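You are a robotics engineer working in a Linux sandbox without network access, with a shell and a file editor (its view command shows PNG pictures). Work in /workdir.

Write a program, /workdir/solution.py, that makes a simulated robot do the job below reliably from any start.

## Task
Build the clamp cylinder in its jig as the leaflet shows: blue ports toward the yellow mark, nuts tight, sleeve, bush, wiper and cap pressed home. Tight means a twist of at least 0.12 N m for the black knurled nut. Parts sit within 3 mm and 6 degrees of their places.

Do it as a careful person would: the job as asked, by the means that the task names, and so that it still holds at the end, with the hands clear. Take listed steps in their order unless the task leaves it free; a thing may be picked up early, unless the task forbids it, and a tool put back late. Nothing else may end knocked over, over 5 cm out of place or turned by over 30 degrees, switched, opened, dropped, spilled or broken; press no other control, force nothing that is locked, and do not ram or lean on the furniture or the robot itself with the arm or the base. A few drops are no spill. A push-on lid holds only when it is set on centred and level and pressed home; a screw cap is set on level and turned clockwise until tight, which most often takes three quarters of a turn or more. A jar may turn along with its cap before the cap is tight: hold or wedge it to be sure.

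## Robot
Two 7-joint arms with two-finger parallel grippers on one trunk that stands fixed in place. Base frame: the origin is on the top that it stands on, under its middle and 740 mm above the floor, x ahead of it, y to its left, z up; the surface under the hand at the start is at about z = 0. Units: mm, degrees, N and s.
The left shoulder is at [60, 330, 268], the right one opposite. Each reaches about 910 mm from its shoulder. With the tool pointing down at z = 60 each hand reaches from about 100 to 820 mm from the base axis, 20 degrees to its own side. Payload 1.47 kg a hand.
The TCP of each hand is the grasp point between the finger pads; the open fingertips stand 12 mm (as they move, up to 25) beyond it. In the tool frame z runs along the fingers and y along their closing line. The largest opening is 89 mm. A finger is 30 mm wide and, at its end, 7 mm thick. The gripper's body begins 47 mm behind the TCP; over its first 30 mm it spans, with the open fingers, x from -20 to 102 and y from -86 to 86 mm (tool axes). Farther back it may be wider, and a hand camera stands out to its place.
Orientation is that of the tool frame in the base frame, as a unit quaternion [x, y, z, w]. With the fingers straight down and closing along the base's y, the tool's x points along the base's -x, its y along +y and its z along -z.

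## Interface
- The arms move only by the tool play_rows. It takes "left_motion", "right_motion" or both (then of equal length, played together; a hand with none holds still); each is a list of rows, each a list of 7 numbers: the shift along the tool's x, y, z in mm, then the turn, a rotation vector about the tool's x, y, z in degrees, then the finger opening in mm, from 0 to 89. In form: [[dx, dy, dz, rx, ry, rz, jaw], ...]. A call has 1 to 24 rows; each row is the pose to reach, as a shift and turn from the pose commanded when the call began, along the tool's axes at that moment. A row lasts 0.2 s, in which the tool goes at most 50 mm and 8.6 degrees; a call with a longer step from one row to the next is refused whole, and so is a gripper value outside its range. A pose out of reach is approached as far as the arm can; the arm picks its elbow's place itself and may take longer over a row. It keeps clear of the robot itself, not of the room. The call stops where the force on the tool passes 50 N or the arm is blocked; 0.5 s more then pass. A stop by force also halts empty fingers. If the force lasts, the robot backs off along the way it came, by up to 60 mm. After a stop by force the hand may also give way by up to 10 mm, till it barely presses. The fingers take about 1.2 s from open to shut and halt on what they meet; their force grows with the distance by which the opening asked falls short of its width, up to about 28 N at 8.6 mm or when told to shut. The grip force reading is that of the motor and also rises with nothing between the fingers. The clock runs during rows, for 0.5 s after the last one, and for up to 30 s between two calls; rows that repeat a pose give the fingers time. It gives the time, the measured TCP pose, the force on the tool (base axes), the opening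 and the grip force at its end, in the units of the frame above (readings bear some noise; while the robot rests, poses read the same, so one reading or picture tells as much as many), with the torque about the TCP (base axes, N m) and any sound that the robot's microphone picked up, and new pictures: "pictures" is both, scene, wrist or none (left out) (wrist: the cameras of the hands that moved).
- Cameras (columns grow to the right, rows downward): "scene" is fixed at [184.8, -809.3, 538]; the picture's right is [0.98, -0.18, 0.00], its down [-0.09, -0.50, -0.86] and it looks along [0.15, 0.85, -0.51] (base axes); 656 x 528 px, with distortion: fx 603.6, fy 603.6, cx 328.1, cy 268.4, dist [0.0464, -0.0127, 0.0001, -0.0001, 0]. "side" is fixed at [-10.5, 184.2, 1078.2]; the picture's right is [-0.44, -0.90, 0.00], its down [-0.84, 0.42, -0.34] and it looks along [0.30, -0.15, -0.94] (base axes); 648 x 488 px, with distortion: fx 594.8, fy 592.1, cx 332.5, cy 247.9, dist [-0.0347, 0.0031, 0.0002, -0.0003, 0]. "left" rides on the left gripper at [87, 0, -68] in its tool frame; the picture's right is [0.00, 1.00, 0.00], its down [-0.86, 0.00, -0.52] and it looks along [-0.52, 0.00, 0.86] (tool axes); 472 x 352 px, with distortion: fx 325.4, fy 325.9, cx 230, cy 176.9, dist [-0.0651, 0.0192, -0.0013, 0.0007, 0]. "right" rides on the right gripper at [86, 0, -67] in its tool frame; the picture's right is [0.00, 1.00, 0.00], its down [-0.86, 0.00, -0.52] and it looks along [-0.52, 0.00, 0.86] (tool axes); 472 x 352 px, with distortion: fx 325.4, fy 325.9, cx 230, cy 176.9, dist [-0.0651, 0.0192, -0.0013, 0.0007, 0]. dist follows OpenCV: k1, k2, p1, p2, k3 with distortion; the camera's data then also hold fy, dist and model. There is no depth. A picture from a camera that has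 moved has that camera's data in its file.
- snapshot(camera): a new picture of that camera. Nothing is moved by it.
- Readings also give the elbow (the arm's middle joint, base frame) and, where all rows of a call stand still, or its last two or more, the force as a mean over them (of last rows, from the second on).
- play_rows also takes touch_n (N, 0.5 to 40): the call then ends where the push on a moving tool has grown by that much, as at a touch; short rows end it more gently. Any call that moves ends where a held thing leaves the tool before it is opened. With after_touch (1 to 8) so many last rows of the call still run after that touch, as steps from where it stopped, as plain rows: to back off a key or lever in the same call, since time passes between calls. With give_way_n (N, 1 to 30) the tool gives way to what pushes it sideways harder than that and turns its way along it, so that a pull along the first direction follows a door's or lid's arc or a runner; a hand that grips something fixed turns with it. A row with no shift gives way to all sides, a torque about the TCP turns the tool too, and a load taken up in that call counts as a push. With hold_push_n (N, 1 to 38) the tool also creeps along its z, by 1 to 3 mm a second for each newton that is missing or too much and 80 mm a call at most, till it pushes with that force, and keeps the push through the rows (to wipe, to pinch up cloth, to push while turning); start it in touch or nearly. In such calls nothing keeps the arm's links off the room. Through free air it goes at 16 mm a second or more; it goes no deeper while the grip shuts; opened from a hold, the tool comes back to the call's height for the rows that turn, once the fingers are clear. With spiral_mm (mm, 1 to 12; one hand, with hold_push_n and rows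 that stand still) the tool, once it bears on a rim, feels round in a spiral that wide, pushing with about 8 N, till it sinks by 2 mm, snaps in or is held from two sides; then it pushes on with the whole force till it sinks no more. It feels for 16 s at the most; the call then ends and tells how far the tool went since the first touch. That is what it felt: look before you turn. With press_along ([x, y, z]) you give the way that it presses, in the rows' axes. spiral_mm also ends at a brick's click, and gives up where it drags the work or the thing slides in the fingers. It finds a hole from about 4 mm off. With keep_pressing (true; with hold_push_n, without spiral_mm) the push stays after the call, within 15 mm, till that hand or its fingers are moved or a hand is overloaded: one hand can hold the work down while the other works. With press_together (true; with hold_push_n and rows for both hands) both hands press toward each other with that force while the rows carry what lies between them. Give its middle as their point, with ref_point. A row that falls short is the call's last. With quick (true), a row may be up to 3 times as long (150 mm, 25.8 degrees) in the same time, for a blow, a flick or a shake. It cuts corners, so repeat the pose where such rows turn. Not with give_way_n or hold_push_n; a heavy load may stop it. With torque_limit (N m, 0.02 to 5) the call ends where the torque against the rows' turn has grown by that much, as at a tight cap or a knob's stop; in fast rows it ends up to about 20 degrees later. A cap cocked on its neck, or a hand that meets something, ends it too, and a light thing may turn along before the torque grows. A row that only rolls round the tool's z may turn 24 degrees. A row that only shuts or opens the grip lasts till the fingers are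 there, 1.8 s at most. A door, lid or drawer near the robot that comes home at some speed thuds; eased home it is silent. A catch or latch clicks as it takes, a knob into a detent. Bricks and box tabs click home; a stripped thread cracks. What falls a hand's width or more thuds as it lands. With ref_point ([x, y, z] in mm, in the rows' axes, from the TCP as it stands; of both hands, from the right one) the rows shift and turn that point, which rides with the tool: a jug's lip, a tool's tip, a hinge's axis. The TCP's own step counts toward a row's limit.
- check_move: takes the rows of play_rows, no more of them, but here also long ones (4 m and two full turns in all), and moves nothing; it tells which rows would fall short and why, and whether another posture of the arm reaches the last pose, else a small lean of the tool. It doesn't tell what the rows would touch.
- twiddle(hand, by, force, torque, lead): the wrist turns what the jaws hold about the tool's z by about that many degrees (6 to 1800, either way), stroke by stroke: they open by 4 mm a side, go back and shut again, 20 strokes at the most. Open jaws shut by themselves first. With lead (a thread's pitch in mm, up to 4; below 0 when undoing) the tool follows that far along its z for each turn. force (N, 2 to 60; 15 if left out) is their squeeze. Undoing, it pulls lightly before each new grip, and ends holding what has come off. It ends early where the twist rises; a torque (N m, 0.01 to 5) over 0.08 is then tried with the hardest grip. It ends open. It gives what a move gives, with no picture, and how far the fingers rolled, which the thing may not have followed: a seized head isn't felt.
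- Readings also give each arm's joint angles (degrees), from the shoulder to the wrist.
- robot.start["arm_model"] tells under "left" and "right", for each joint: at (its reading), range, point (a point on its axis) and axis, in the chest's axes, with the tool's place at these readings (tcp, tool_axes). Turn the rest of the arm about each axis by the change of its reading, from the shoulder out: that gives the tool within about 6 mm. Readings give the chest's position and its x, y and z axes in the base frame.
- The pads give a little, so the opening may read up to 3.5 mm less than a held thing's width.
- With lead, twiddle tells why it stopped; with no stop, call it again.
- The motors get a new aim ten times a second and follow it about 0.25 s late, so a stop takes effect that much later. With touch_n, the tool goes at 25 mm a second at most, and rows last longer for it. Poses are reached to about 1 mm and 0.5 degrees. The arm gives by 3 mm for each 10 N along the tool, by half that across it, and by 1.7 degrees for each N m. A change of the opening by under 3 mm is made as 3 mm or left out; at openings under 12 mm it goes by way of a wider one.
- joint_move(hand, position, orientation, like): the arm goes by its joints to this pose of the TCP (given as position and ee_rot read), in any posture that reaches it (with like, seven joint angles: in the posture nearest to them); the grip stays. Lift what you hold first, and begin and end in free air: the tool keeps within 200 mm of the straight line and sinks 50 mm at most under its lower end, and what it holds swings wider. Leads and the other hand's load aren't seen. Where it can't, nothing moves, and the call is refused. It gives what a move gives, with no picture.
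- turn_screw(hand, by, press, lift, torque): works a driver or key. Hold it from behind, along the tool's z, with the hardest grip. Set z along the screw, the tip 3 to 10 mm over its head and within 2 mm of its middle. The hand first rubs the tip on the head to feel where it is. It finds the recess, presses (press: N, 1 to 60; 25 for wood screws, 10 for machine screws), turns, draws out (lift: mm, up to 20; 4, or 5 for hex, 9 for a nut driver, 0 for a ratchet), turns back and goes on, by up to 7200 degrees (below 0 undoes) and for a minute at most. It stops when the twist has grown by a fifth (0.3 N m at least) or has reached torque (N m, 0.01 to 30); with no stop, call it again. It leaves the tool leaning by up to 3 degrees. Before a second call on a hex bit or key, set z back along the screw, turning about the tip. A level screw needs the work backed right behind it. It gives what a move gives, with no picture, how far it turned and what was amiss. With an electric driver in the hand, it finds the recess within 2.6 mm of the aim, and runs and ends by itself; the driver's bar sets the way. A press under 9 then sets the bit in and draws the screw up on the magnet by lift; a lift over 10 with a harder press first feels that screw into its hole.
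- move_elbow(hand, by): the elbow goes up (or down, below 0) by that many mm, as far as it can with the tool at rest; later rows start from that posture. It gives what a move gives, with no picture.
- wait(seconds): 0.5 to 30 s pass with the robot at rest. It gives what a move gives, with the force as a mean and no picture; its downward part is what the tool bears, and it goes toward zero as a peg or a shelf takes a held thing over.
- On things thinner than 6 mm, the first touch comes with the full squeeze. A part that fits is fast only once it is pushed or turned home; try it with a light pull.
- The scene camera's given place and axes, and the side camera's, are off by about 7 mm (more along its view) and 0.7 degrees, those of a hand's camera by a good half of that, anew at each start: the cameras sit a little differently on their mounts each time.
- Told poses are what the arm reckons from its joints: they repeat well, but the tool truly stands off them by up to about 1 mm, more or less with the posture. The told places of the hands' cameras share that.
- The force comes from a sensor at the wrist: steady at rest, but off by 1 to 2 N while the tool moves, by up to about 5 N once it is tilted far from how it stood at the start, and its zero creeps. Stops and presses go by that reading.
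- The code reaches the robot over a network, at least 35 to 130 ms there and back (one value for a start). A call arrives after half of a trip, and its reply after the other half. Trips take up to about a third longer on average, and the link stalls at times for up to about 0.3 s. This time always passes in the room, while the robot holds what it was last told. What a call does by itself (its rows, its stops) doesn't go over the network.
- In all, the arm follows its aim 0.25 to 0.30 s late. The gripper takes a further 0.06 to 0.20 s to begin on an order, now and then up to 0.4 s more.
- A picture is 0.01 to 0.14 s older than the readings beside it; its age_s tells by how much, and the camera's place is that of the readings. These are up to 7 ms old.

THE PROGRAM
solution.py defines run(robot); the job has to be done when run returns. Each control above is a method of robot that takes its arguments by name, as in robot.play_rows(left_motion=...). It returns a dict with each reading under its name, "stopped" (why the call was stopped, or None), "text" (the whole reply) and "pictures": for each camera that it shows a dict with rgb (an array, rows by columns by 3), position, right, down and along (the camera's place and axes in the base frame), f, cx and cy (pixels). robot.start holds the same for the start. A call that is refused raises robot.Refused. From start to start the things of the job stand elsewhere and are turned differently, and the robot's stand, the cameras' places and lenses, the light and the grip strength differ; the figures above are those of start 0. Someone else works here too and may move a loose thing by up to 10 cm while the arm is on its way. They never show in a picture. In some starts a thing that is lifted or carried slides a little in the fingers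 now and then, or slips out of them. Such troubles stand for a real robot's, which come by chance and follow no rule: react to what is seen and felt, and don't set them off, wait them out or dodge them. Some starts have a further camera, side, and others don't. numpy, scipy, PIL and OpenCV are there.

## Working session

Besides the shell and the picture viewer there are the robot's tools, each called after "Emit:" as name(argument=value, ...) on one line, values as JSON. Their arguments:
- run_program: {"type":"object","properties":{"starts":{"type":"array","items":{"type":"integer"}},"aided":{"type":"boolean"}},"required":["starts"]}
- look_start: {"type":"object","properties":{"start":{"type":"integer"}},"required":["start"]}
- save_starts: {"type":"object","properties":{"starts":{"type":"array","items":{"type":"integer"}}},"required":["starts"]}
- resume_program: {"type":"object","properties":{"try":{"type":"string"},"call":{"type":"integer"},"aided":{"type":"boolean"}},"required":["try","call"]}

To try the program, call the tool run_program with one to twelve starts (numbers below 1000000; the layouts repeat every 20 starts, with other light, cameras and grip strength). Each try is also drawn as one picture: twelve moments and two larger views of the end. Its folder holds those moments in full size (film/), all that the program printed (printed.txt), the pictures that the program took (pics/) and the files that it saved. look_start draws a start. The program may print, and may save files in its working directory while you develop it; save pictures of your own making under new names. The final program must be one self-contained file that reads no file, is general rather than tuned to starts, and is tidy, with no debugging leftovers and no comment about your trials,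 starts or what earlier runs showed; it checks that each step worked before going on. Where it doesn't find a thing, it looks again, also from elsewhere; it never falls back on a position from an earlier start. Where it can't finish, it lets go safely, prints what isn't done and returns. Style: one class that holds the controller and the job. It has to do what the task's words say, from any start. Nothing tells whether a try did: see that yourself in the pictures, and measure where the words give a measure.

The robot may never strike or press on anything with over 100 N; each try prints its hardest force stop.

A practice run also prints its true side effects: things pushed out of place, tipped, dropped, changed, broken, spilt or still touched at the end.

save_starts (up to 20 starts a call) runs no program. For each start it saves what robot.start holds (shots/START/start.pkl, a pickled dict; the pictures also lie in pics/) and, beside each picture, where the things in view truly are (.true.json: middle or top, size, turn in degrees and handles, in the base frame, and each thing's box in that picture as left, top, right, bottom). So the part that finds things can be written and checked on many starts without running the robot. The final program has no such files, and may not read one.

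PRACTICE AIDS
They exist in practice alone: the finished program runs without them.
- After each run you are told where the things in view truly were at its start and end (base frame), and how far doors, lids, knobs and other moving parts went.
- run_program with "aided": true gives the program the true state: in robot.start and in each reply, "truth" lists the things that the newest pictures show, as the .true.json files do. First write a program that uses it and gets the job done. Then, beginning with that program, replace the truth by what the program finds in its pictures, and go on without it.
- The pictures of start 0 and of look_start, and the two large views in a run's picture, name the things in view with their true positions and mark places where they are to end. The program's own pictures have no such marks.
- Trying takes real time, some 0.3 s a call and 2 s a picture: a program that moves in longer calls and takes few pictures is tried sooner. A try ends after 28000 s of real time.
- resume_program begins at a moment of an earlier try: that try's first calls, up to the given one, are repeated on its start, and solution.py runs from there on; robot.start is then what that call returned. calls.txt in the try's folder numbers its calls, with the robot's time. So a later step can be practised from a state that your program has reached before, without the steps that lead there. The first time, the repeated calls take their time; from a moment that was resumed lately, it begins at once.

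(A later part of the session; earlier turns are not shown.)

```bash
cd /workdir && ls && wc -l src/*.py
```

```text
__pycache__
build.py
data
devaid.py
devlib.py
pics
runs
shots
solution.py
src
start0
tmp
work.py
    35 src/10_head.py
   106 src/20_geometry.py
   207 src/30_camera.py
    32 src/35_fit.py
    96 src/40_jig.py
   476 src/45_parts.py
   276 src/50_planning.py
   289 src/60_class.py
   723 src/70_job.py
  2240 total
```

```bash
cd /workdir && cat src/70_job.py
```

```text
    # ------------------------------------------------------------ keeping track of the bench

    def arm_bases(self):
        return ([prism(self.arms[hand].point[0], 0, 0, 0, 68, 0, 60) for hand in HANDS]
                + [prism(self.arms[hand].point[0], 0, 0, 0, 60, 0, 200) for hand in HANDS]
                + [prism((20, 0), 0, 0, 0, 58, 0, 200)])

    def things(self, without=None):
        """The solids of everything that stands on the bench."""
        parts = [part for part in self.loose + self.built if part is not without]
        return self.furniture.floors + self.furniture.solids + [s for part in parts for s in solids_of(part)]

    def obstacles(self, without=None):
        return self.things(without) + self.arm_bases()

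    def missing(self):
        """How many parts of each name have not been located."""
        known = [part.name for part in self.loose + self.built + [self.held] if part and part is not self.unseen]
        return {name: kind.count - known.count(name) for name, kind in PARTS.items()}

    def add_parts(self, views, *window):
        """Takes note of the missing parts that the views show; doubtful ones get a closer look."""
        wanted, has_fallen = self.missing(), bool(window)
        # A ring may have fallen onto another one.
        known = [part for part in self.loose if wanted["nut"] or wanted[part.name] or not PARTS[part.name].is_ring]
        known = self.arm_bases() + [solid for part in known + self.built for solid in solids_of(part)]
        found = find_parts(views, wanted, self.furniture, known, *window, has_fallen=has_fallen)
        for part in found:
            part.at_start, part.views = not has_fallen, best_views(views, part.position) * has_fallen
            settled = refit(best_views(views, part.position), part, self.furniture.floors)
            if settled.match > part.match - 0.15:
                part.position, part.axes = settled.position, settled.axes
        self.loose += found
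        for part in found:
            if part.quality < 0.95 or has_fallen:
                view = self.look_closer(part)
                if view and not self.measure(part, view):
                    self.loose.remove(part)
                    self.furniture.spots.append(prism(part.position, 0, 0, 0, 4, *[part.position[2]] * 2))

    def look_closer(self, part):
        """A close picture of a part, from another side than the last one."""
        seen_from = bearing(part.position - part.views[-1].origin) if part.views else 90 * len(part.failures)
        return (self.look_at(part.position, 240, leans=(0, 15, -15), yaws=seen_from + np.arange(60, 301, 15))
                or self.look_at(part.position, 280, leans=(15, 0, 31, -15, -30, 50)))

    def take_stock(self):
        self.views = self.survey()
        self.furniture = find_furniture(self.views, self.jig)
        plan = Plan(self.views, (100, -600), (700, 600), 5.0)
        self.bare = plan.points[ndimage.uniform_filter(plan.layer("wood", 0), 9) > 0.9]
        self.add_parts(self.views)
        self.search(self.jig.middle, lambda: not any(self.missing().values()))

    def search(self, near, satisfied):
        """Looks for missing parts from more and more places, round a point first."""
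        spots = [self.on_jig(x, y) for x in (-250, -60, 130, 320) for y in range(-600, 601, 200)]
        spots = [at_height(near, 0)] * 2 + sorted(spots, key=lambda spot: apart(spot, near))
        views = []
        for k, spot in enumerate(spot for spot in spots if spot[0] > 0):
            if satisfied():
                return
            side = np.arange(0, 180, 15) + 180 * (k % 2)
            view = (self.look_at(spot, 330, leans=(15, 31, 0, -15), yaws=side)
                    or self.look_at(spot, 440, leans=(0, 15, 31, -15, 50)))
            if view:
                views.append(view)
                self.add_parts(views[-4:], spot[:2] - 260, spot[:2] + 260)

    def measure(self, part, view, may_be_hidden=False):
        """Refines a loose part's pose from a close view; tells whether it is there."""
        views, floors = copies([view]), self.furniture.floors
        hide_solids(views, self.furniture.spots[:6], 1.0)
        found = refit(views, part, floors)
        lie, doubt = lie_of(part.axes), 0.15
        least = 0.13 if is_faint(part.name, lie) else 0.3
        if (part.views or found.match < least + 0.1) and not may_be_hidden:
            way = "upright" if lie or is_askew(part) else "fallen"
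            way = "either" if "either" in PARTS[part.name].patterns else way
            yaw = bearing(part.axes[:, 0 if lie else 2])
            other = settle(part.views[-2:] + views, part.name, way, part.position, yaw, floors, True)
            if other and other.match > found.match + (-doubt if part.views else doubt):
                found = other
        if found.match < least or found.seen < 12:
            return may_be_hidden
        if abs(found.axes[:, 2] @ part.axes[:, 2]) < 0.7:
            part.oriented, part.either_end = False, part.name in EITHER_END
        elif found.axes[:, 2] @ part.axes[:, 2] < 0 and -1 not in PARTS[part.name].outlines:
            found.axes = found.axes @ FLIP
        part.position, part.axes, part.views = found.position, found.axes, part.views and part.views + views
        return True

    def orient(self, part):
        """Turns a part's axes toward a cover's port, or the cap's open end; tells whether that was found."""
        kind = PARTS[part.name]
        if part.oriented or not (kind.period or part.name == "cap"):
            return True
        views = list(part.views or self.views * part.at_start)
        turns = ([turn_z(90 * quarter) for quarter in range(4)] if kind.period
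                 else [np.eye(3), FLIP])
        for attempt in range(len(turns) + 2):
            verdicts = [shows_mark(views, part, part.axes @ turn) for turn in turns]
            if True in verdicts or (verdicts.count(None) == 1 and (attempt or len(turns) == 2)):
                part.axes = part.axes @ turns[verdicts.index(True in verdicts or None)]
                part.oriented = True
                break
            unseen = [turn for turn, verdict in zip(turns, verdicts) if verdict is None] or turns
            middle, normal = marked_face(part, part.axes @ unseen[attempt % len(unseen)])
            view = self.look_at(middle, 230, leans=(0, -15, 15, -30), yaws=bearing(-normal) + np.arange(-45, 46, 15))
            if view and not self.measure(part, view):
                self.lose_sight_of(part)
                break
            views += [view] if view else []
        return part.oriented

    # ------------------------------------------------------------ planning

    def free_seats(self, step):
        """The step's part as it can come to sit; a cover's x runs through its port."""
        taken = [part.corner for part in self.built]
        corners = [at for at in map(tuple, TIE_RODS) if at not in taken] if step.name == "nut" else [(0, 0, 0)]
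        return [Record(name=step.name, position=self.on_jig(*corner) + UP * (step.foot + PARTS[step.name].height / 2),
                       axes=turn_z(self.jig.yaw + 180), corner=corner) for corner in corners]

    def seen_by(self, hand, point):
        """A point of the jig as that hand finds it."""
        return point + self.jig_by[hand] - self.jig.middle

    def ways_to_seat(self, held, step, without=None):
        """The ways to let go of the held part over its place in the cylinder."""
        releases = []
        for seat in self.free_seats(step):
            if PARTS[step.name].period:
                frames = [seat.axes @ held.axes.T]
            else:
                frames = [frame for end in ((1, -1) if held.either_end else (1,))
                          for frame in frames_for(held, end, self.jig.yaw + np.arange(0, 360, 15))]
            for release in list_releases(held, frames, seat.position, self.obstacles(without), step.drops):
                release.seat = seat
                releases.append(release)
        return releases

    def spot_costs(self, name, lie, near, without=None):
        """How ill each bare point of the bench suits a part: it wants room round it, and both hands near."""
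        kind, solids = PARTS[name], self.obstacles(without)[1:]
        room = np.minimum(distances(self.bare, solids).min(1), np.linalg.norm(self.bare - self.jig.middle, axis=1) - 90)
        room = room - max(kind.radius, 0 if lie else kind.height / 2)
        shoulders = np.array([self.arms[hand].point[0] for hand in HANDS])
        spans = np.linalg.norm(self.bare[:, None] - shoulders, axis=2)
        costs = (np.maximum(75 - room, 0) / 20 + np.linalg.norm(self.bare - near, axis=1) / 400
                 + np.maximum(spans.max(1) - 620, 0) / 150 + np.maximum(300 - spans.min(1), 0) / 50)
        return np.where(room < 15, np.inf, costs)

    def ways_to_drag(self, part):
        """The ways to push a part that lies on the bench itself to a better place nearby."""
        paths = self.bare - at_height(part.position, 0)
        costs = self.spot_costs(part.name, lie_of(part.axes), part.position, part)
        costs[(np.linalg.norm(paths, axis=1) > 170) | (np.linalg.norm(paths, axis=1) < 30)] = np.inf
        sectors, pushes = np.degrees(np.arctan2(paths[:, 1], paths[:, 0])) // 6, []
        for sector in np.unique(sectors[np.isfinite(costs)]) if lowest_point(part) < 5 else ():
            best = np.where(sectors == sector, costs, np.inf).argmin()
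            for push in list_pushes(part, paths[best], self.obstacles(part)):
                push.cost += costs[best]
                pushes.append(push)
        return pushes

    def ways_aside(self, held, lie, near, without=None):
        """The ways to set the held part down with that lie on a free piece of the bench."""
        kind, costs = PARTS[held.name], self.spot_costs(held.name, lie, near, without)
        releases = []
        for _ in range(4):
            spot, cost = self.bare[costs.argmin()], costs.min()
            costs[np.linalg.norm(self.bare - spot, axis=1) < 70] = np.inf
            middle = spot + UP * (kind.height / 2 if lie else kind.radius)
            for release in list_releases(held, frames_for(held, lie, range(0, 360, 30)), middle,
                                         self.obstacles(without), (0, 2, 5, 8, 11)):
                release.cost += cost
                releases.append(release)
        return releases

    def in_reach(self, hand, stations, without=None):
        """The stations that the hand reaches, each with its posture and whole cost, the best first."""
        if not stations:
            return []
        costs, postures = reach_costs(self.arms[hand], stations, self.things(without))
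        options = [Record(**{**vars(station), "hand": hand, "posture": posture, "cost": station.cost + cost})
                   for station, cost, posture in zip(stations, costs, postures) if np.isfinite(station.cost + cost)]
        return sorted(options, key=lambda option: option.cost)

    def choose_grasp(self, part, onward, spare=False):
        """The best grasp of a part from which `onward(held)` has a way to go on; None if there is none."""
        distinct = {}
        for grasp in list_grasps(part, self.furniture.floors, self.obstacles(part), spare):
            distinct.setdefault((grasp.yaw, grasp.lean, grasp.aside), grasp)
        grasps = [grasp for hand in HANDS for grasp in self.in_reach(hand, list(distinct.values()), part)]
        for grasp in grasps:
            grasp.cost += self.doubt(grasp.hand, grasp.posture)
            grasp.cost += sum(0.7 * (hand == grasp.hand) + 3 * (abs(wrap(yaw - grasp.yaw)) < 20 and lean == grasp.lean)
                              for hand, yaw, lean in part.failures)
        best, least, onward_costs = None, np.inf, {}
        round_and_upright = abs(part.axes[2, 2]) > 0.99 and not PARTS[part.name].period
        for grasp in sorted(grasps, key=lambda grasp: grasp.cost):
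            if best and grasp.cost > least - min(onward_costs.values()) + 1:
                break
            key = (grasp.hand, grasp.lean, grasp.aside, 0 if round_and_upright else grasp.yaw)
            if key not in onward_costs:
                held = held_as(part, grasp.position, grasp.axes, grasp.closed)
                onward_costs[key] = min([release.cost + self.doubt(grasp.hand, release.posture)
                                         for release in self.in_reach(grasp.hand, onward(held), part)] + [np.inf])
            if grasp.cost + onward_costs[key] < least:
                best, least = grasp, grasp.cost + onward_costs[key]
        return best

    # ------------------------------------------------------------ picking and setting down

    def lose_sight_of(self, part):
        """Looks for a part that isn't where it was."""
        self.loose.remove(part)
        self.look_for(part)
        for other in self.loose:
            if other.name == part.name and apart(other.position, part.position) < 8:
                other.failures = part.failures

    def pick(self, part, grasp):
        """Takes a part, measuring it again on the way down; tells whether the hand holds it."""
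        hand, point = grasp.hand, grip_point(part)
        near = max(40, max(solid[7] for solid in solids_of(part)) + 20 - point[2] + grasp.depth)
        lengthwise = 0 if lie_of(part.axes) and not is_askew(part) else 2
        planned_yaw, planned_rise = grasp.yaw - bearing(part.axes[:, lengthwise]), math.asin(0.999 * part.axes[2, 2])
        part.failures.append((hand, grasp.yaw, grasp.lean))
        for height in (near + 55, near):
            position, axes = grasp_pose(part, grasp)
            if height > near and grasp.lean < -20:
                view = self.look_at(point, 220, [hand], (0, -15, 15))
            elif height > near or grasp.lean < -20:
                if not self.come_down(hand, position + UP * height, axes, grasp.posture):
                    return False
                view = self.look(hand)
            else:
                self.jaw[hand] = grasp.opening
                self.move(hand, position + UP * height, axes, step=20)
                view = self.look(hand)
            if view and not self.measure(part, view, grasp.lean < -20 and height == near):
                self.lose_sight_of(part)
                return False
            yaw, grasp.yaw = grasp.yaw, planned_yaw + bearing(part.axes[:, lengthwise])
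            if (np.linalg.norm(grip_point(part) - point) > 6 or abs(wrap(grasp.yaw - yaw)) > 20
                    or abs(math.asin(0.999 * part.axes[2, 2]) - planned_rise) > 0.15):
                part.failures.pop()
                return False
        position, axes = grasp_pose(part, grasp)
        self.grip(hand, grasp.opening)
        self.move(hand, position + UP * 25, axes, step=10)
        swing = finger_reach(grasp.closed) - finger_reach(grasp.opening)
        self.feel(hand, position - UP * grasp.flat * (swing + 4), 3.0 if grasp.flat else 5.0)
< truncated lines 256-417 >
...         if self.is_still_there(parts[0]):
                self.drag(parts[0])
        return False

    # ------------------------------------------------------------ putting parts in

    def lower(self, hand, goal, slack):
        """Lowers the held part, feeling round for the way where it is held up; gives how far above the goal it ends."""
        across = self.aim[hand][1][:, 1]
        ahead = np.cross(across, UP)
        centre, lowest, tries = np.array(goal), np.inf, 0
        target = centre
        while tries < len(FEELS):
            rest = self.force(hand)
            self.feel(hand, target)
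            left = self.pose(hand)[0][2] - goal[2]
            if left < slack:
                break
            if left < lowest - 3:
                centre, lowest, tries = target, left, 0
            push = at_height(self.force(hand) - rest, 0)
            if np.linalg.norm(push) > 2 and tries < 4:
                target = target + 0.7 * unit(push)
            else:
                target = centre + FEELS[tries][0] * ahead + FEELS[tries][1] * across
            tries += 1
            self.shift(hand, UP * 3)
            self.move(hand, at_height(target, self.aim[hand][0][2]))
        return left

    def insert(self, step):
        """Puts the held part into its place and lets go; gives its seat, or None where it had to be put aside."""
        held, hand = self.held, self.held.hand
        rise = step.entry - step.foot
        release = self.go_over(self.in_reach(hand, self.ways_to_seat(held, step)), lambda way: rise + 22 - way.drop)
        if release is None:
            return self.put_aside()
        if (release.axes @ held.axes)[2, 2] < 0:
            held.axes, held.lie = held.axes @ FLIP, -held.lie
        self.follow_slide()
        seat = release.seat
        axes = squared(release.axes, held, seat)
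        home = self.seen_by(hand, seat.position) - axes @ held.position
        self.move(hand, home + UP * (rise + 5), axes, step=10)
        self.move(hand)
        rest = self.force(hand)
        left = self.lower(hand, home + UP * (release.drop - 2 * (release.drop == 0)), step.slack)
        # Only one end of a nut catches on the thread; the other slides down without bearing on it.
        wrong_end = step.name == "nut" and held.either_end and left < 2.3 and self.force(hand)[2] - rest[2] < 1.6
        if left >= step.slack or wrong_end:
            self.feel(hand, at_height(self.aim[hand][0], home[2] + rise + 5), 15.0, 6.0)
            if wrong_end:
                held.axes, held.lie, held.either_end = held.axes @ FLIP, -held.lie, False
            return self.put_aside()
        self.let_go(release.opening)
        self.shift(hand, UP * 12, step=6)
        return seat

    def sight(self, step, seat):
        """The pose of a part in the cylinder, seen from low down; None where it does not show there."""
        kind, leans = PARTS[seat.name], (-35, -25, -15, 0)
        facing_port = self.jig.yaw + np.arange(-45, 46, 15)
        view = (kind.period and self.look_at(seat.position, 230, leans=leans, yaws=facing_port)
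                or self.look_at(seat.position, 230, leans=leans, yaws=self.jig.yaw + np.arange(0, 360, 90)))
        if view is None:
            return None
        home = self.seen_by(view.camera, seat.position)

        def best(guesses, spread):
            return max((fit_part([view], seat.name, home + shift, axes, spread) for shift, axes in guesses),
                       key=lambda found: found.match)

        rises = (0, NUT_CAUGHT - seat.position[2]) if step.name == "nut" else (0,)
        found = best([(UP * rise, seat.axes) for rise in rises], (1, 1, 0.7, 1, 1, 2 * bool(kind.period)))
        if kind.is_ring and not step.pressed:
            hangs = [(10, 4.5, 3)] if seat.name == "gasket" else [(24, 7, 1.5), (9, 4, 0.5)]
            cocked = best([(UP * rise + off * heading(low), lying(low, tilt - 90))
                           for tilt, rise, off in hangs for low in range(0, 360, 45)], (1.5, 1.5, 1.5, 4, 4, 0))
            found = cocked if cocked.match > found.match + 0.1 and cocked.tilt > 5 else found
        if not shows_in_place(view, found):
            found = best([(UP * rise, seat.axes) for rise in np.arange(6, step.entry - step.foot + 4, 4)],
                         (2, 2, 1.5, 3, 3, 3 * bool(kind.period)))
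            found.amiss = True
            return found if found.match > 0.55 else None
        uncaught = step.name == "nut" and found.position[2] < (NUT_CAUGHT + seat.position[2]) / 2
        turned_away = kind.period > 0 and shows_mark([view], found, found.axes) is False
        found.amiss = uncaught or turned_away
        return found

    def nudge(self, ring, seat):
        """Frees a ring that hangs askew on a boss by pushing its low side in with the slanted fingertips.

        On the rod's taller hub that side is also lifted, so that the other slips off, and then pressed down.
        """
        low, kind, is_gasket = bearing(ring.axes[:, 2]), PARTS[seat.name], seat.name == "gasket"
        poses = []
        for azimuth in self.jig.yaw + np.arange(0, 360, 90):
            corner = seat.position + (kind.radius + 6) * heading(azimuth) + UP * (2.5 if is_gasket else -1.5)
            poses += [(corner - axes @ [edge, 0, finger_reach(0)], axes, 0, (wrap(azimuth - low) / 25) ** 2)
                      for axes, edge in ((tool_axes(azimuth + 180, -30), -15), (tool_axes(azimuth, 30), 15))]
        station = self.station(poses)
        hand, inward = station.hand, -unit(at_height(station.position - seat.position, 0))
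        self.feel(hand, station.position, 3.0)
        self.feel(hand, self.aim[hand][0] + 8.5 * inward, 2.0, 1.5)
        if not is_gasket:
            self.feel(hand, self.aim[hand][0] + 0.5 * inward + 6.5 * UP, 6.0, 1.5)
        self.shift(hand, -5 * inward, step=2.5)
        self.shift(hand, UP * 14, step=7)
        if not is_gasket:
            self.feel(hand, station.position + 10.5 * inward + 20 * UP, 3.0)
            self.feel(hand, station.position + 10.5 * inward + 7 * UP, 3.0, 2.0)
        self.shift(hand, UP * 15, step=8)

    def sits(self, step, seat):
        """Looks at a part that has gone into the cylinder and levels it; tells whether it is in its place."""
        self.built.append(seat)
        for _ in range(5):
            found = self.sight(step, seat)
            if found is None:
                self.unseen = seat
                self.look_for(seat)
                is_elsewhere, self.unseen = not self.missing()[seat.name], None
                if is_elsewhere:
                    self.built.remove(seat)
                else:
                    self.doubts.append(f"the {seat.name} was not seen in its place")
                return not is_elsewhere
            if found.amiss:
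                self.built.remove(seat)
                self.loose.append(loose_part(seat.name, found.position, found.axes))
                if step.name == "nut" and found.position[2] < NUT_CAUGHT:
                    self.loose[-1].axes, self.loose[-1].either_end = found.axes @ FLIP, False
                return False
            if found.tilt < 5:
                return True
            self.nudge(found, seat)
        self.doubts.append(f"the {seat.name} did not lie flat")
        return True

    def seat_below(self, step, part):
        """The free seat over which a part has left the fingers, if there is one."""
        seats = [seat for seat in self.free_seats(step) if apart(seat.position, part.position) < 12]
        return seats[0] if seats and part.name == step.name else None

    # ------------------------------------------------------------ pressing and screwing

    def station(self, poses):
        """Brings whichever hand suits best over one of the (position, axes, opening, cost) poses; gives that one."""
        options = []
        for hand in HANDS:
            stations = [Record(position=self.seen_by(hand, position), axes=axes, opening=opening,
                               cost=cost + 0.5 * (hand in self.parked)) for position, axes, opening, cost in poses]
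            for station in stations:
                gap = clearance(GRIPPER_BODY, station.position[None], station.axes[None], self.obstacles())
                station.cost += crowding(gap)[0]
            options += self.in_reach(hand, stations)
        option = self.go_over(options, lambda option: max(30, 195 - option.position[2]))
        if option is None:
            raise Unfinished("the cylinder could not be reached")
        self.grip(option.hand, option.opening)
        return option

    def push_down(self, hand, force):
        """Presses straight down for a moment, giving way to the sides."""
        axes = self.aim[hand][1]
        self.call("play_rows", **{f"{hand}_motion": [[0, 0, 0, 0, 0, 0, self.jaw[hand]]] * 8}, hold_push_n=force,
                  press_along=(axes.T @ -UP).tolist(), give_way_n=1)

    def press_home(self, step, snaps_before):
        """Presses a part down with the fingertips until it snaps in."""
        top = self.on_jig(0, 0, step.foot + PARTS[step.name].height + 1.2)
        if step.name == "sleeve":
            frames = [tool_axes(self.jig.yaw + turn, -35) for turn in range(45, 360, 90)]
            poses = [(top - axes @ [14, 0, finger_reach(13.5) - 1], axes, 13.5, 0) for axes in frames]
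        else:
            opening = 0 if step.name == "cap" else 14
            poses = [(top + UP * finger_reach(opening), tool_axes(self.jig.yaw + turn), opening, 0)
                     for turn in range(0, 360, 90)]
        for _ in range(3):
            if self.snaps > snaps_before:
                return
            station = self.station(poses)
            hand = station.hand
            self.feel(hand, station.position + UP * 6, 3.0)
            self.feel(hand, station.position - UP * 4, 3.0, 1.5)
            for force in (10, 18, 26, 34):
                if self.snaps == snaps_before:
                    self.push_down(hand, force)
            self.aim[hand] = self.pose(hand)
            self.shift(hand, UP * 14, step=5)
            self.aim[hand] = self.pose(hand)
            self.grip(hand, station.opening + 10)
            self.feel(hand, self.aim[hand][0] + UP * 20, 6.0, 5.0)
        if self.snaps == snaps_before:
            raise Unfinished(f"the {step.name} did not snap home")

    def over_nut(self, nut, height):
        """Brings open fingers down round a nut whose middle is at that height; gives the hand."""
        tangent = bearing(nut.position - self.jig.middle)
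        position = at_height(nut.position, height + 21)
        station = self.station([(position, tool_axes(tangent + turn), 22, 0) for turn in (0, 180)])
        if not self.feel(station.hand, station.position):
            raise Unfinished("the fingers did not get round a nut")
        return station.hand

    def roll(self, hand, angle, **options):
        """Rolls the tool clockwise, following the thread."""
        position, axes = self.aim[hand]
        shares = np.arange(1, math.ceil(abs(angle) / 23.9) + 1) / math.ceil(abs(angle) / 23.9)
        return self.play(hand, [(position, axes @ turn_z(angle * share)) for share in shares], **options)

    def run_down(self, nut):
        """Spins a nut down until it nearly bears on the cover."""
        hand = self.over_nut(nut, NUT_CAUGHT)
        self.roll(hand, -60)
        stroke = ([[0, 0, 0, 0, 0, 0, 13]] + [[0, 0, k / 15, 0, 0, 24 * k, 13] for k in (1, 2, 3, 4, 5, 5)]
                  + [[0, 0, 1 / 3, 0, 0, 24 * k, 21] for k in (5, 4, 3, 2, 1, 0)])
        for _ in range(17):
            if self.call("play_rows", **{f"{hand}_motion": stroke}, torque_limit=0.08)["stopped"]:
                break
        self.aim[hand] = self.pose(hand)
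        self.grip(hand, 22)
        self.shift(hand, UP * 25, step=10)

    def tighten(self, nut):
        """Turns a nut until the twist is well over what is asked; gives how far it still went."""
        hand, rolled = self.over_nut(nut, nut.position[2] + 0.5), 0
        for _ in range(5):
            reply = self.call("twiddle", hand=hand, by=540, force=15, torque=0.2, lead=1)
            rolled += reply.get("fingers rolled", 0)
            if "torque asked for" in str(reply["stopped"]):
                break
        else:
            raise Unfinished("a nut did not get tight")
        self.aim[hand] = self.pose(hand)
        self.grip(hand, 22)
        self.shift(hand, UP * 25, step=10)
        return rolled

    def tighten_all(self):
        """Tightens the nuts crosswise, and goes round again as long as one of them gives."""
        nuts = [part for corner in TIE_RODS for part in self.built if part.corner == tuple(corner)]
        for _ in range(3):
            if max([self.tighten(nut) for nut in nuts]) < 40:
                return

    # ------------------------------------------------------------ the job

    def install(self, step):
        for _ in range(14):
            snaps = self.snaps
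            try:
                seat = self.fetch(step) and self.insert(step)
            except Lost:
                part = self.lost_part()
                seat = self.seat_below(step, part) or self.look_for(part)
            if seat and self.sits(step, seat):
                break
        else:
            raise Unfinished(f"the {step.name} could not be put in")
        if step.pressed:
            self.press_home(step, snaps)
        if step.name == "nut":
            self.run_down(self.built[-1])
            if [part.name for part in self.built].count("nut") == 4:
                self.tighten_all()

    def build(self):
        self.take_stock()
        self.clear_jig()
        for step in STEPS:
            self.install(step)
            self.done += 1

    def let_go_safely(self):
        """Sets down what a hand still holds, if need be where it came from."""
        try:
            self.put_aside()
        except Unfinished:
            held, hand = self.held, self.held.hand
            axes = self.aim[hand][1]
            self.rise(hand)
            self.move(hand, at_height(held.came_from - axes @ held.position, self.aim[hand][0][2]))
            self.feel(hand, at_height(self.aim[hand][0], 0))
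            self.let_go(held.width + 10)

    def run(self):
        """Does the job, leaves the hands clear of it, and tells what is not done."""
        try:
            self.build()
        except (Unfinished, self.robot.Refused) as reason:
            print(f"Stopped: {reason}. Not done: {', '.join(step.name for step in STEPS[self.done:])}.")
        try:
            if self.held:
                self.let_go_safely()
        except Lost:
            print(f"The {self.lost_part().name} slipped out of the fingers.")
        for hand in HANDS:
            self.park(hand)
        for doubt in self.doubts:
            print(f"In doubt: {doubt}.")
        if self.done == len(STEPS):
            print("The cylinder is built.")


def run(robot):
    CylinderBuilder(robot).run()
```

```bash
cd /workdir && sed -n 254,420p src/70_job.py
```

```text
        swing = finger_reach(grasp.closed) - finger_reach(grasp.opening)
        self.feel(hand, position - UP * grasp.flat * (swing + 4), 3.0 if grasp.flat else 5.0)
        if self.pose(hand)[0][2] - position[2] > (0 if grasp.flat else 2.5):
            return False
        if grasp.flat:
            self.move(hand, self.pose(hand)[0] + UP * (0.3 + swing / 2))
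        _, width, _, squeeze = grip_for(part)
        self.grip(hand, squeeze)
        self.move(hand)
        if not (squeeze + 0.5 if part.name == "gasket" else width - 6) < self.opening(hand) < grasp.width + 2.5:
            self.grip(hand, grasp.opening + 6)
            return False
        self.held = held_as(part, *self.pose(hand), self.opening(hand))
        self.held.position[1] = 0
        vars(self.held).update(hand=hand, oriented=part.oriented, came_from=part.position, lie=lie_of(part.axes))
        self.loose.remove(part)
        self.held.first_seen = self.see_held()
        self.shift(hand, UP * 15, step=8)
        return True

    def see_held(self):
        """The pose in which the hand's camera sees a large part held along the fingers; None for any other."""
        held = self.held
        if held.name not in ("end cover", "piston rod", "rod cover") or held.axes[2, 2] > -0.8:
            return None
        spread = (2, 0.5, 3, 1, 3, 3 * bool(PARTS[held.name].period))
        guess = getattr(held, "first_seen", None) or held
        found = fit([in_tool_frame(self.look(held.hand))], outlines_of(held.name, 1), guess.position, guess.axes,
                    spread, (14, 7, 3, 2))
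        return found if found.match > 0.45 else None

    def follow_slide(self):
        """Takes account of how far the held part has slid in the fingers since it was gripped."""
        held, before = self.held, self.held.first_seen
        now = before and self.see_held()
        if now:
            turn = Rotation.from_matrix(now.axes @ before.axes.T)
            if np.linalg.norm(now.position - before.position) > 3 or turn.magnitude() > 0.045:
                held.position, held.axes = held.position + now.position - before.position, turn.as_matrix() @ held.axes
                held.first_seen = now

    def lost_part(self):
        """Gives the part that has left the fingers, at the place where it did."""
        held, self.held = self.held, None
        position, axes = self.pose(held.hand)
        return loose_part(held.name, position + axes @ held.position, axes @ held.axes)

    def look_for(self, part):
        self.search(part.position, lambda: not self.missing()[part.name])

    def let_go(self, opening):
        """Opens the hand; gives the part at the place where it was let go."""
        held, part = self.held, self.lost_part()
        part.either_end, part.oriented = held.either_end, held.oriented
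        self.grip(held.hand, opening)
        self.move(held.hand)
        return part

    def put_aside(self):
        """Sets the held part down on the bench."""
        held, hand = self.held, self.held.hand
        for lie in next_lies(held.name, held.lie):
            release = self.go_over(self.in_reach(hand, self.ways_aside(held, lie, held.came_from)), lambda _: 20)
            if release:
                break
        else:
            raise Unfinished(f"no free place was found for the {held.name}")
        self.feel(hand, release.position - UP * 1.5, 3.0)
        part = self.let_go(release.opening)
        part.position, part.axes = laid_down(part, self.furniture.floors)
        self.loose.append(part)
        self.shift(hand, UP * 20, step=10)

    def grasp_to_move(self, part):
        grasps = (self.choose_grasp(part, lambda held: self.ways_aside(held, lie, part.position, part), spare=True)
                  for lie in next_lies(part.name, lie_of(part.axes)))
        return next(filter(None, grasps), None)

    def move_aside(self, part):
        """Moves a loose part to a free place; tells whether there was a way to try it."""
        grasp = self.grasp_to_move(part)
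        try:
            if grasp and self.pick(part, grasp):
                self.put_aside()
        except Lost:
            self.look_for(self.lost_part())
        return grasp is not None

    def free_up(self, part):
        """Moves a neighbour that keeps the hand off a part; tells whether there was one."""
        for other in sorted(self.loose, key=lambda other: apart(other.position, part.position)):
            if other is not part and apart(other.position, part.position) < 150:
                self.loose.remove(other)
                helps = self.grasp_to_move(part)
                self.loose.append(other)
                if helps and self.move_aside(other):
                    return True
        return False

    def is_still_there(self, part):
        """Takes another look at a loose part, and looks for it if it has gone."""
        view = self.look_closer(part)
        if view and not self.measure(part, view):
            self.lose_sight_of(part)
        return part in self.loose

    def drag(self, part):
        """Pushes a part that no grasp fits out into the open."""
        pushes = self.ways_to_drag(part)
        push = self.go_over([push for hand in HANDS for push in self.in_reach(hand, pushes, part)], lambda _: 130)
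        if push is None:
            return
        hand, ahead = push.hand, unit(push.path)
        self.grip(hand, 0)
        self.move(hand, push.position + UP * 40, step=20)
        if self.feel(hand, push.position):
            self.feel(hand, push.position + push.path + 5 * ahead, 6.0)
            part.position = part.position + ahead * max((self.pose(hand)[0] - push.position) @ ahead - 5, 0)
            self.shift(hand, -4 * ahead)
        self.shift(hand, UP * 40, step=10)
        self.is_still_there(part)

    def shielded(self, part):
        """Whether the cylinder would cover a loose part, or leave no easy way to take it."""
        if distances(self.jig.middle, solids_of(part)).min() < 62:
            return True
        if part.name == "end cover" or apart(part.position, self.jig.middle) > 200:
            return False
        fixed = self.furniture.floors + self.furniture.solids + self.arm_bases()
        built = prism(self.jig.middle, self.jig.yaw, 29, 29, 2, 0, 159)
        grasps = list_grasps(part, self.furniture.floors, fixed + [built])
        return not any(option.cost < 3 for hand in HANDS for option in self.in_reach(hand, grasps[:150], part))

    def clear_jig(self):
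        """Takes away the parts that lie on the jig or so near that the cylinder would shield them."""
        judged = {}
        for _ in range(24):
            judged.update({part: self.shielded(part) for part in self.loose if part not in judged})
            in_the_way = sorted((part for part in self.loose if judged[part] and len(part.failures) < 4),
                                key=lambda part: (len(part.failures), -part.position[2]))
            if not any(map(self.move_aside, in_the_way)) and not any(map(self.free_up, in_the_way)):
                break
        if any(distances(self.jig.middle, solids_of(part)).min() < 43 for part in self.loose):
            raise Unfinished("the jig could not be cleared")

    def fetch(self, step):
        """Gets the step's part into a hand so that it can be put in; tells whether that is done."""
        if not any(part.name == step.name for part in self.loose):
            self.search(self.jig.middle, lambda: any(part.name == step.name for part in self.loose))
        parts = sorted((part for part in self.loose if part.name == step.name),
                       key=lambda part: (len(part.failures), part.either_end, apart(part.position, self.jig.middle)))
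        if not parts:
            raise Unfinished(f"the {step.name} was not found")
        for part in parts:
            if PARTS[part.name].period and lie_of(part.axes) < 1:
                continue
            grasp = self.orient(part) and self.choose_grasp(part, lambda held: self.ways_to_seat(held, step, part))
            if part not in self.loose:
                return False
            if grasp:
                return self.pick(part, grasp)
        if not any(map(self.move_aside, parts)) and not any(map(self.free_up, parts)):
            parts[0].failures.append((None, 0, 0))
            if self.is_still_there(parts[0]):
                self.drag(parts[0])
        return False
```

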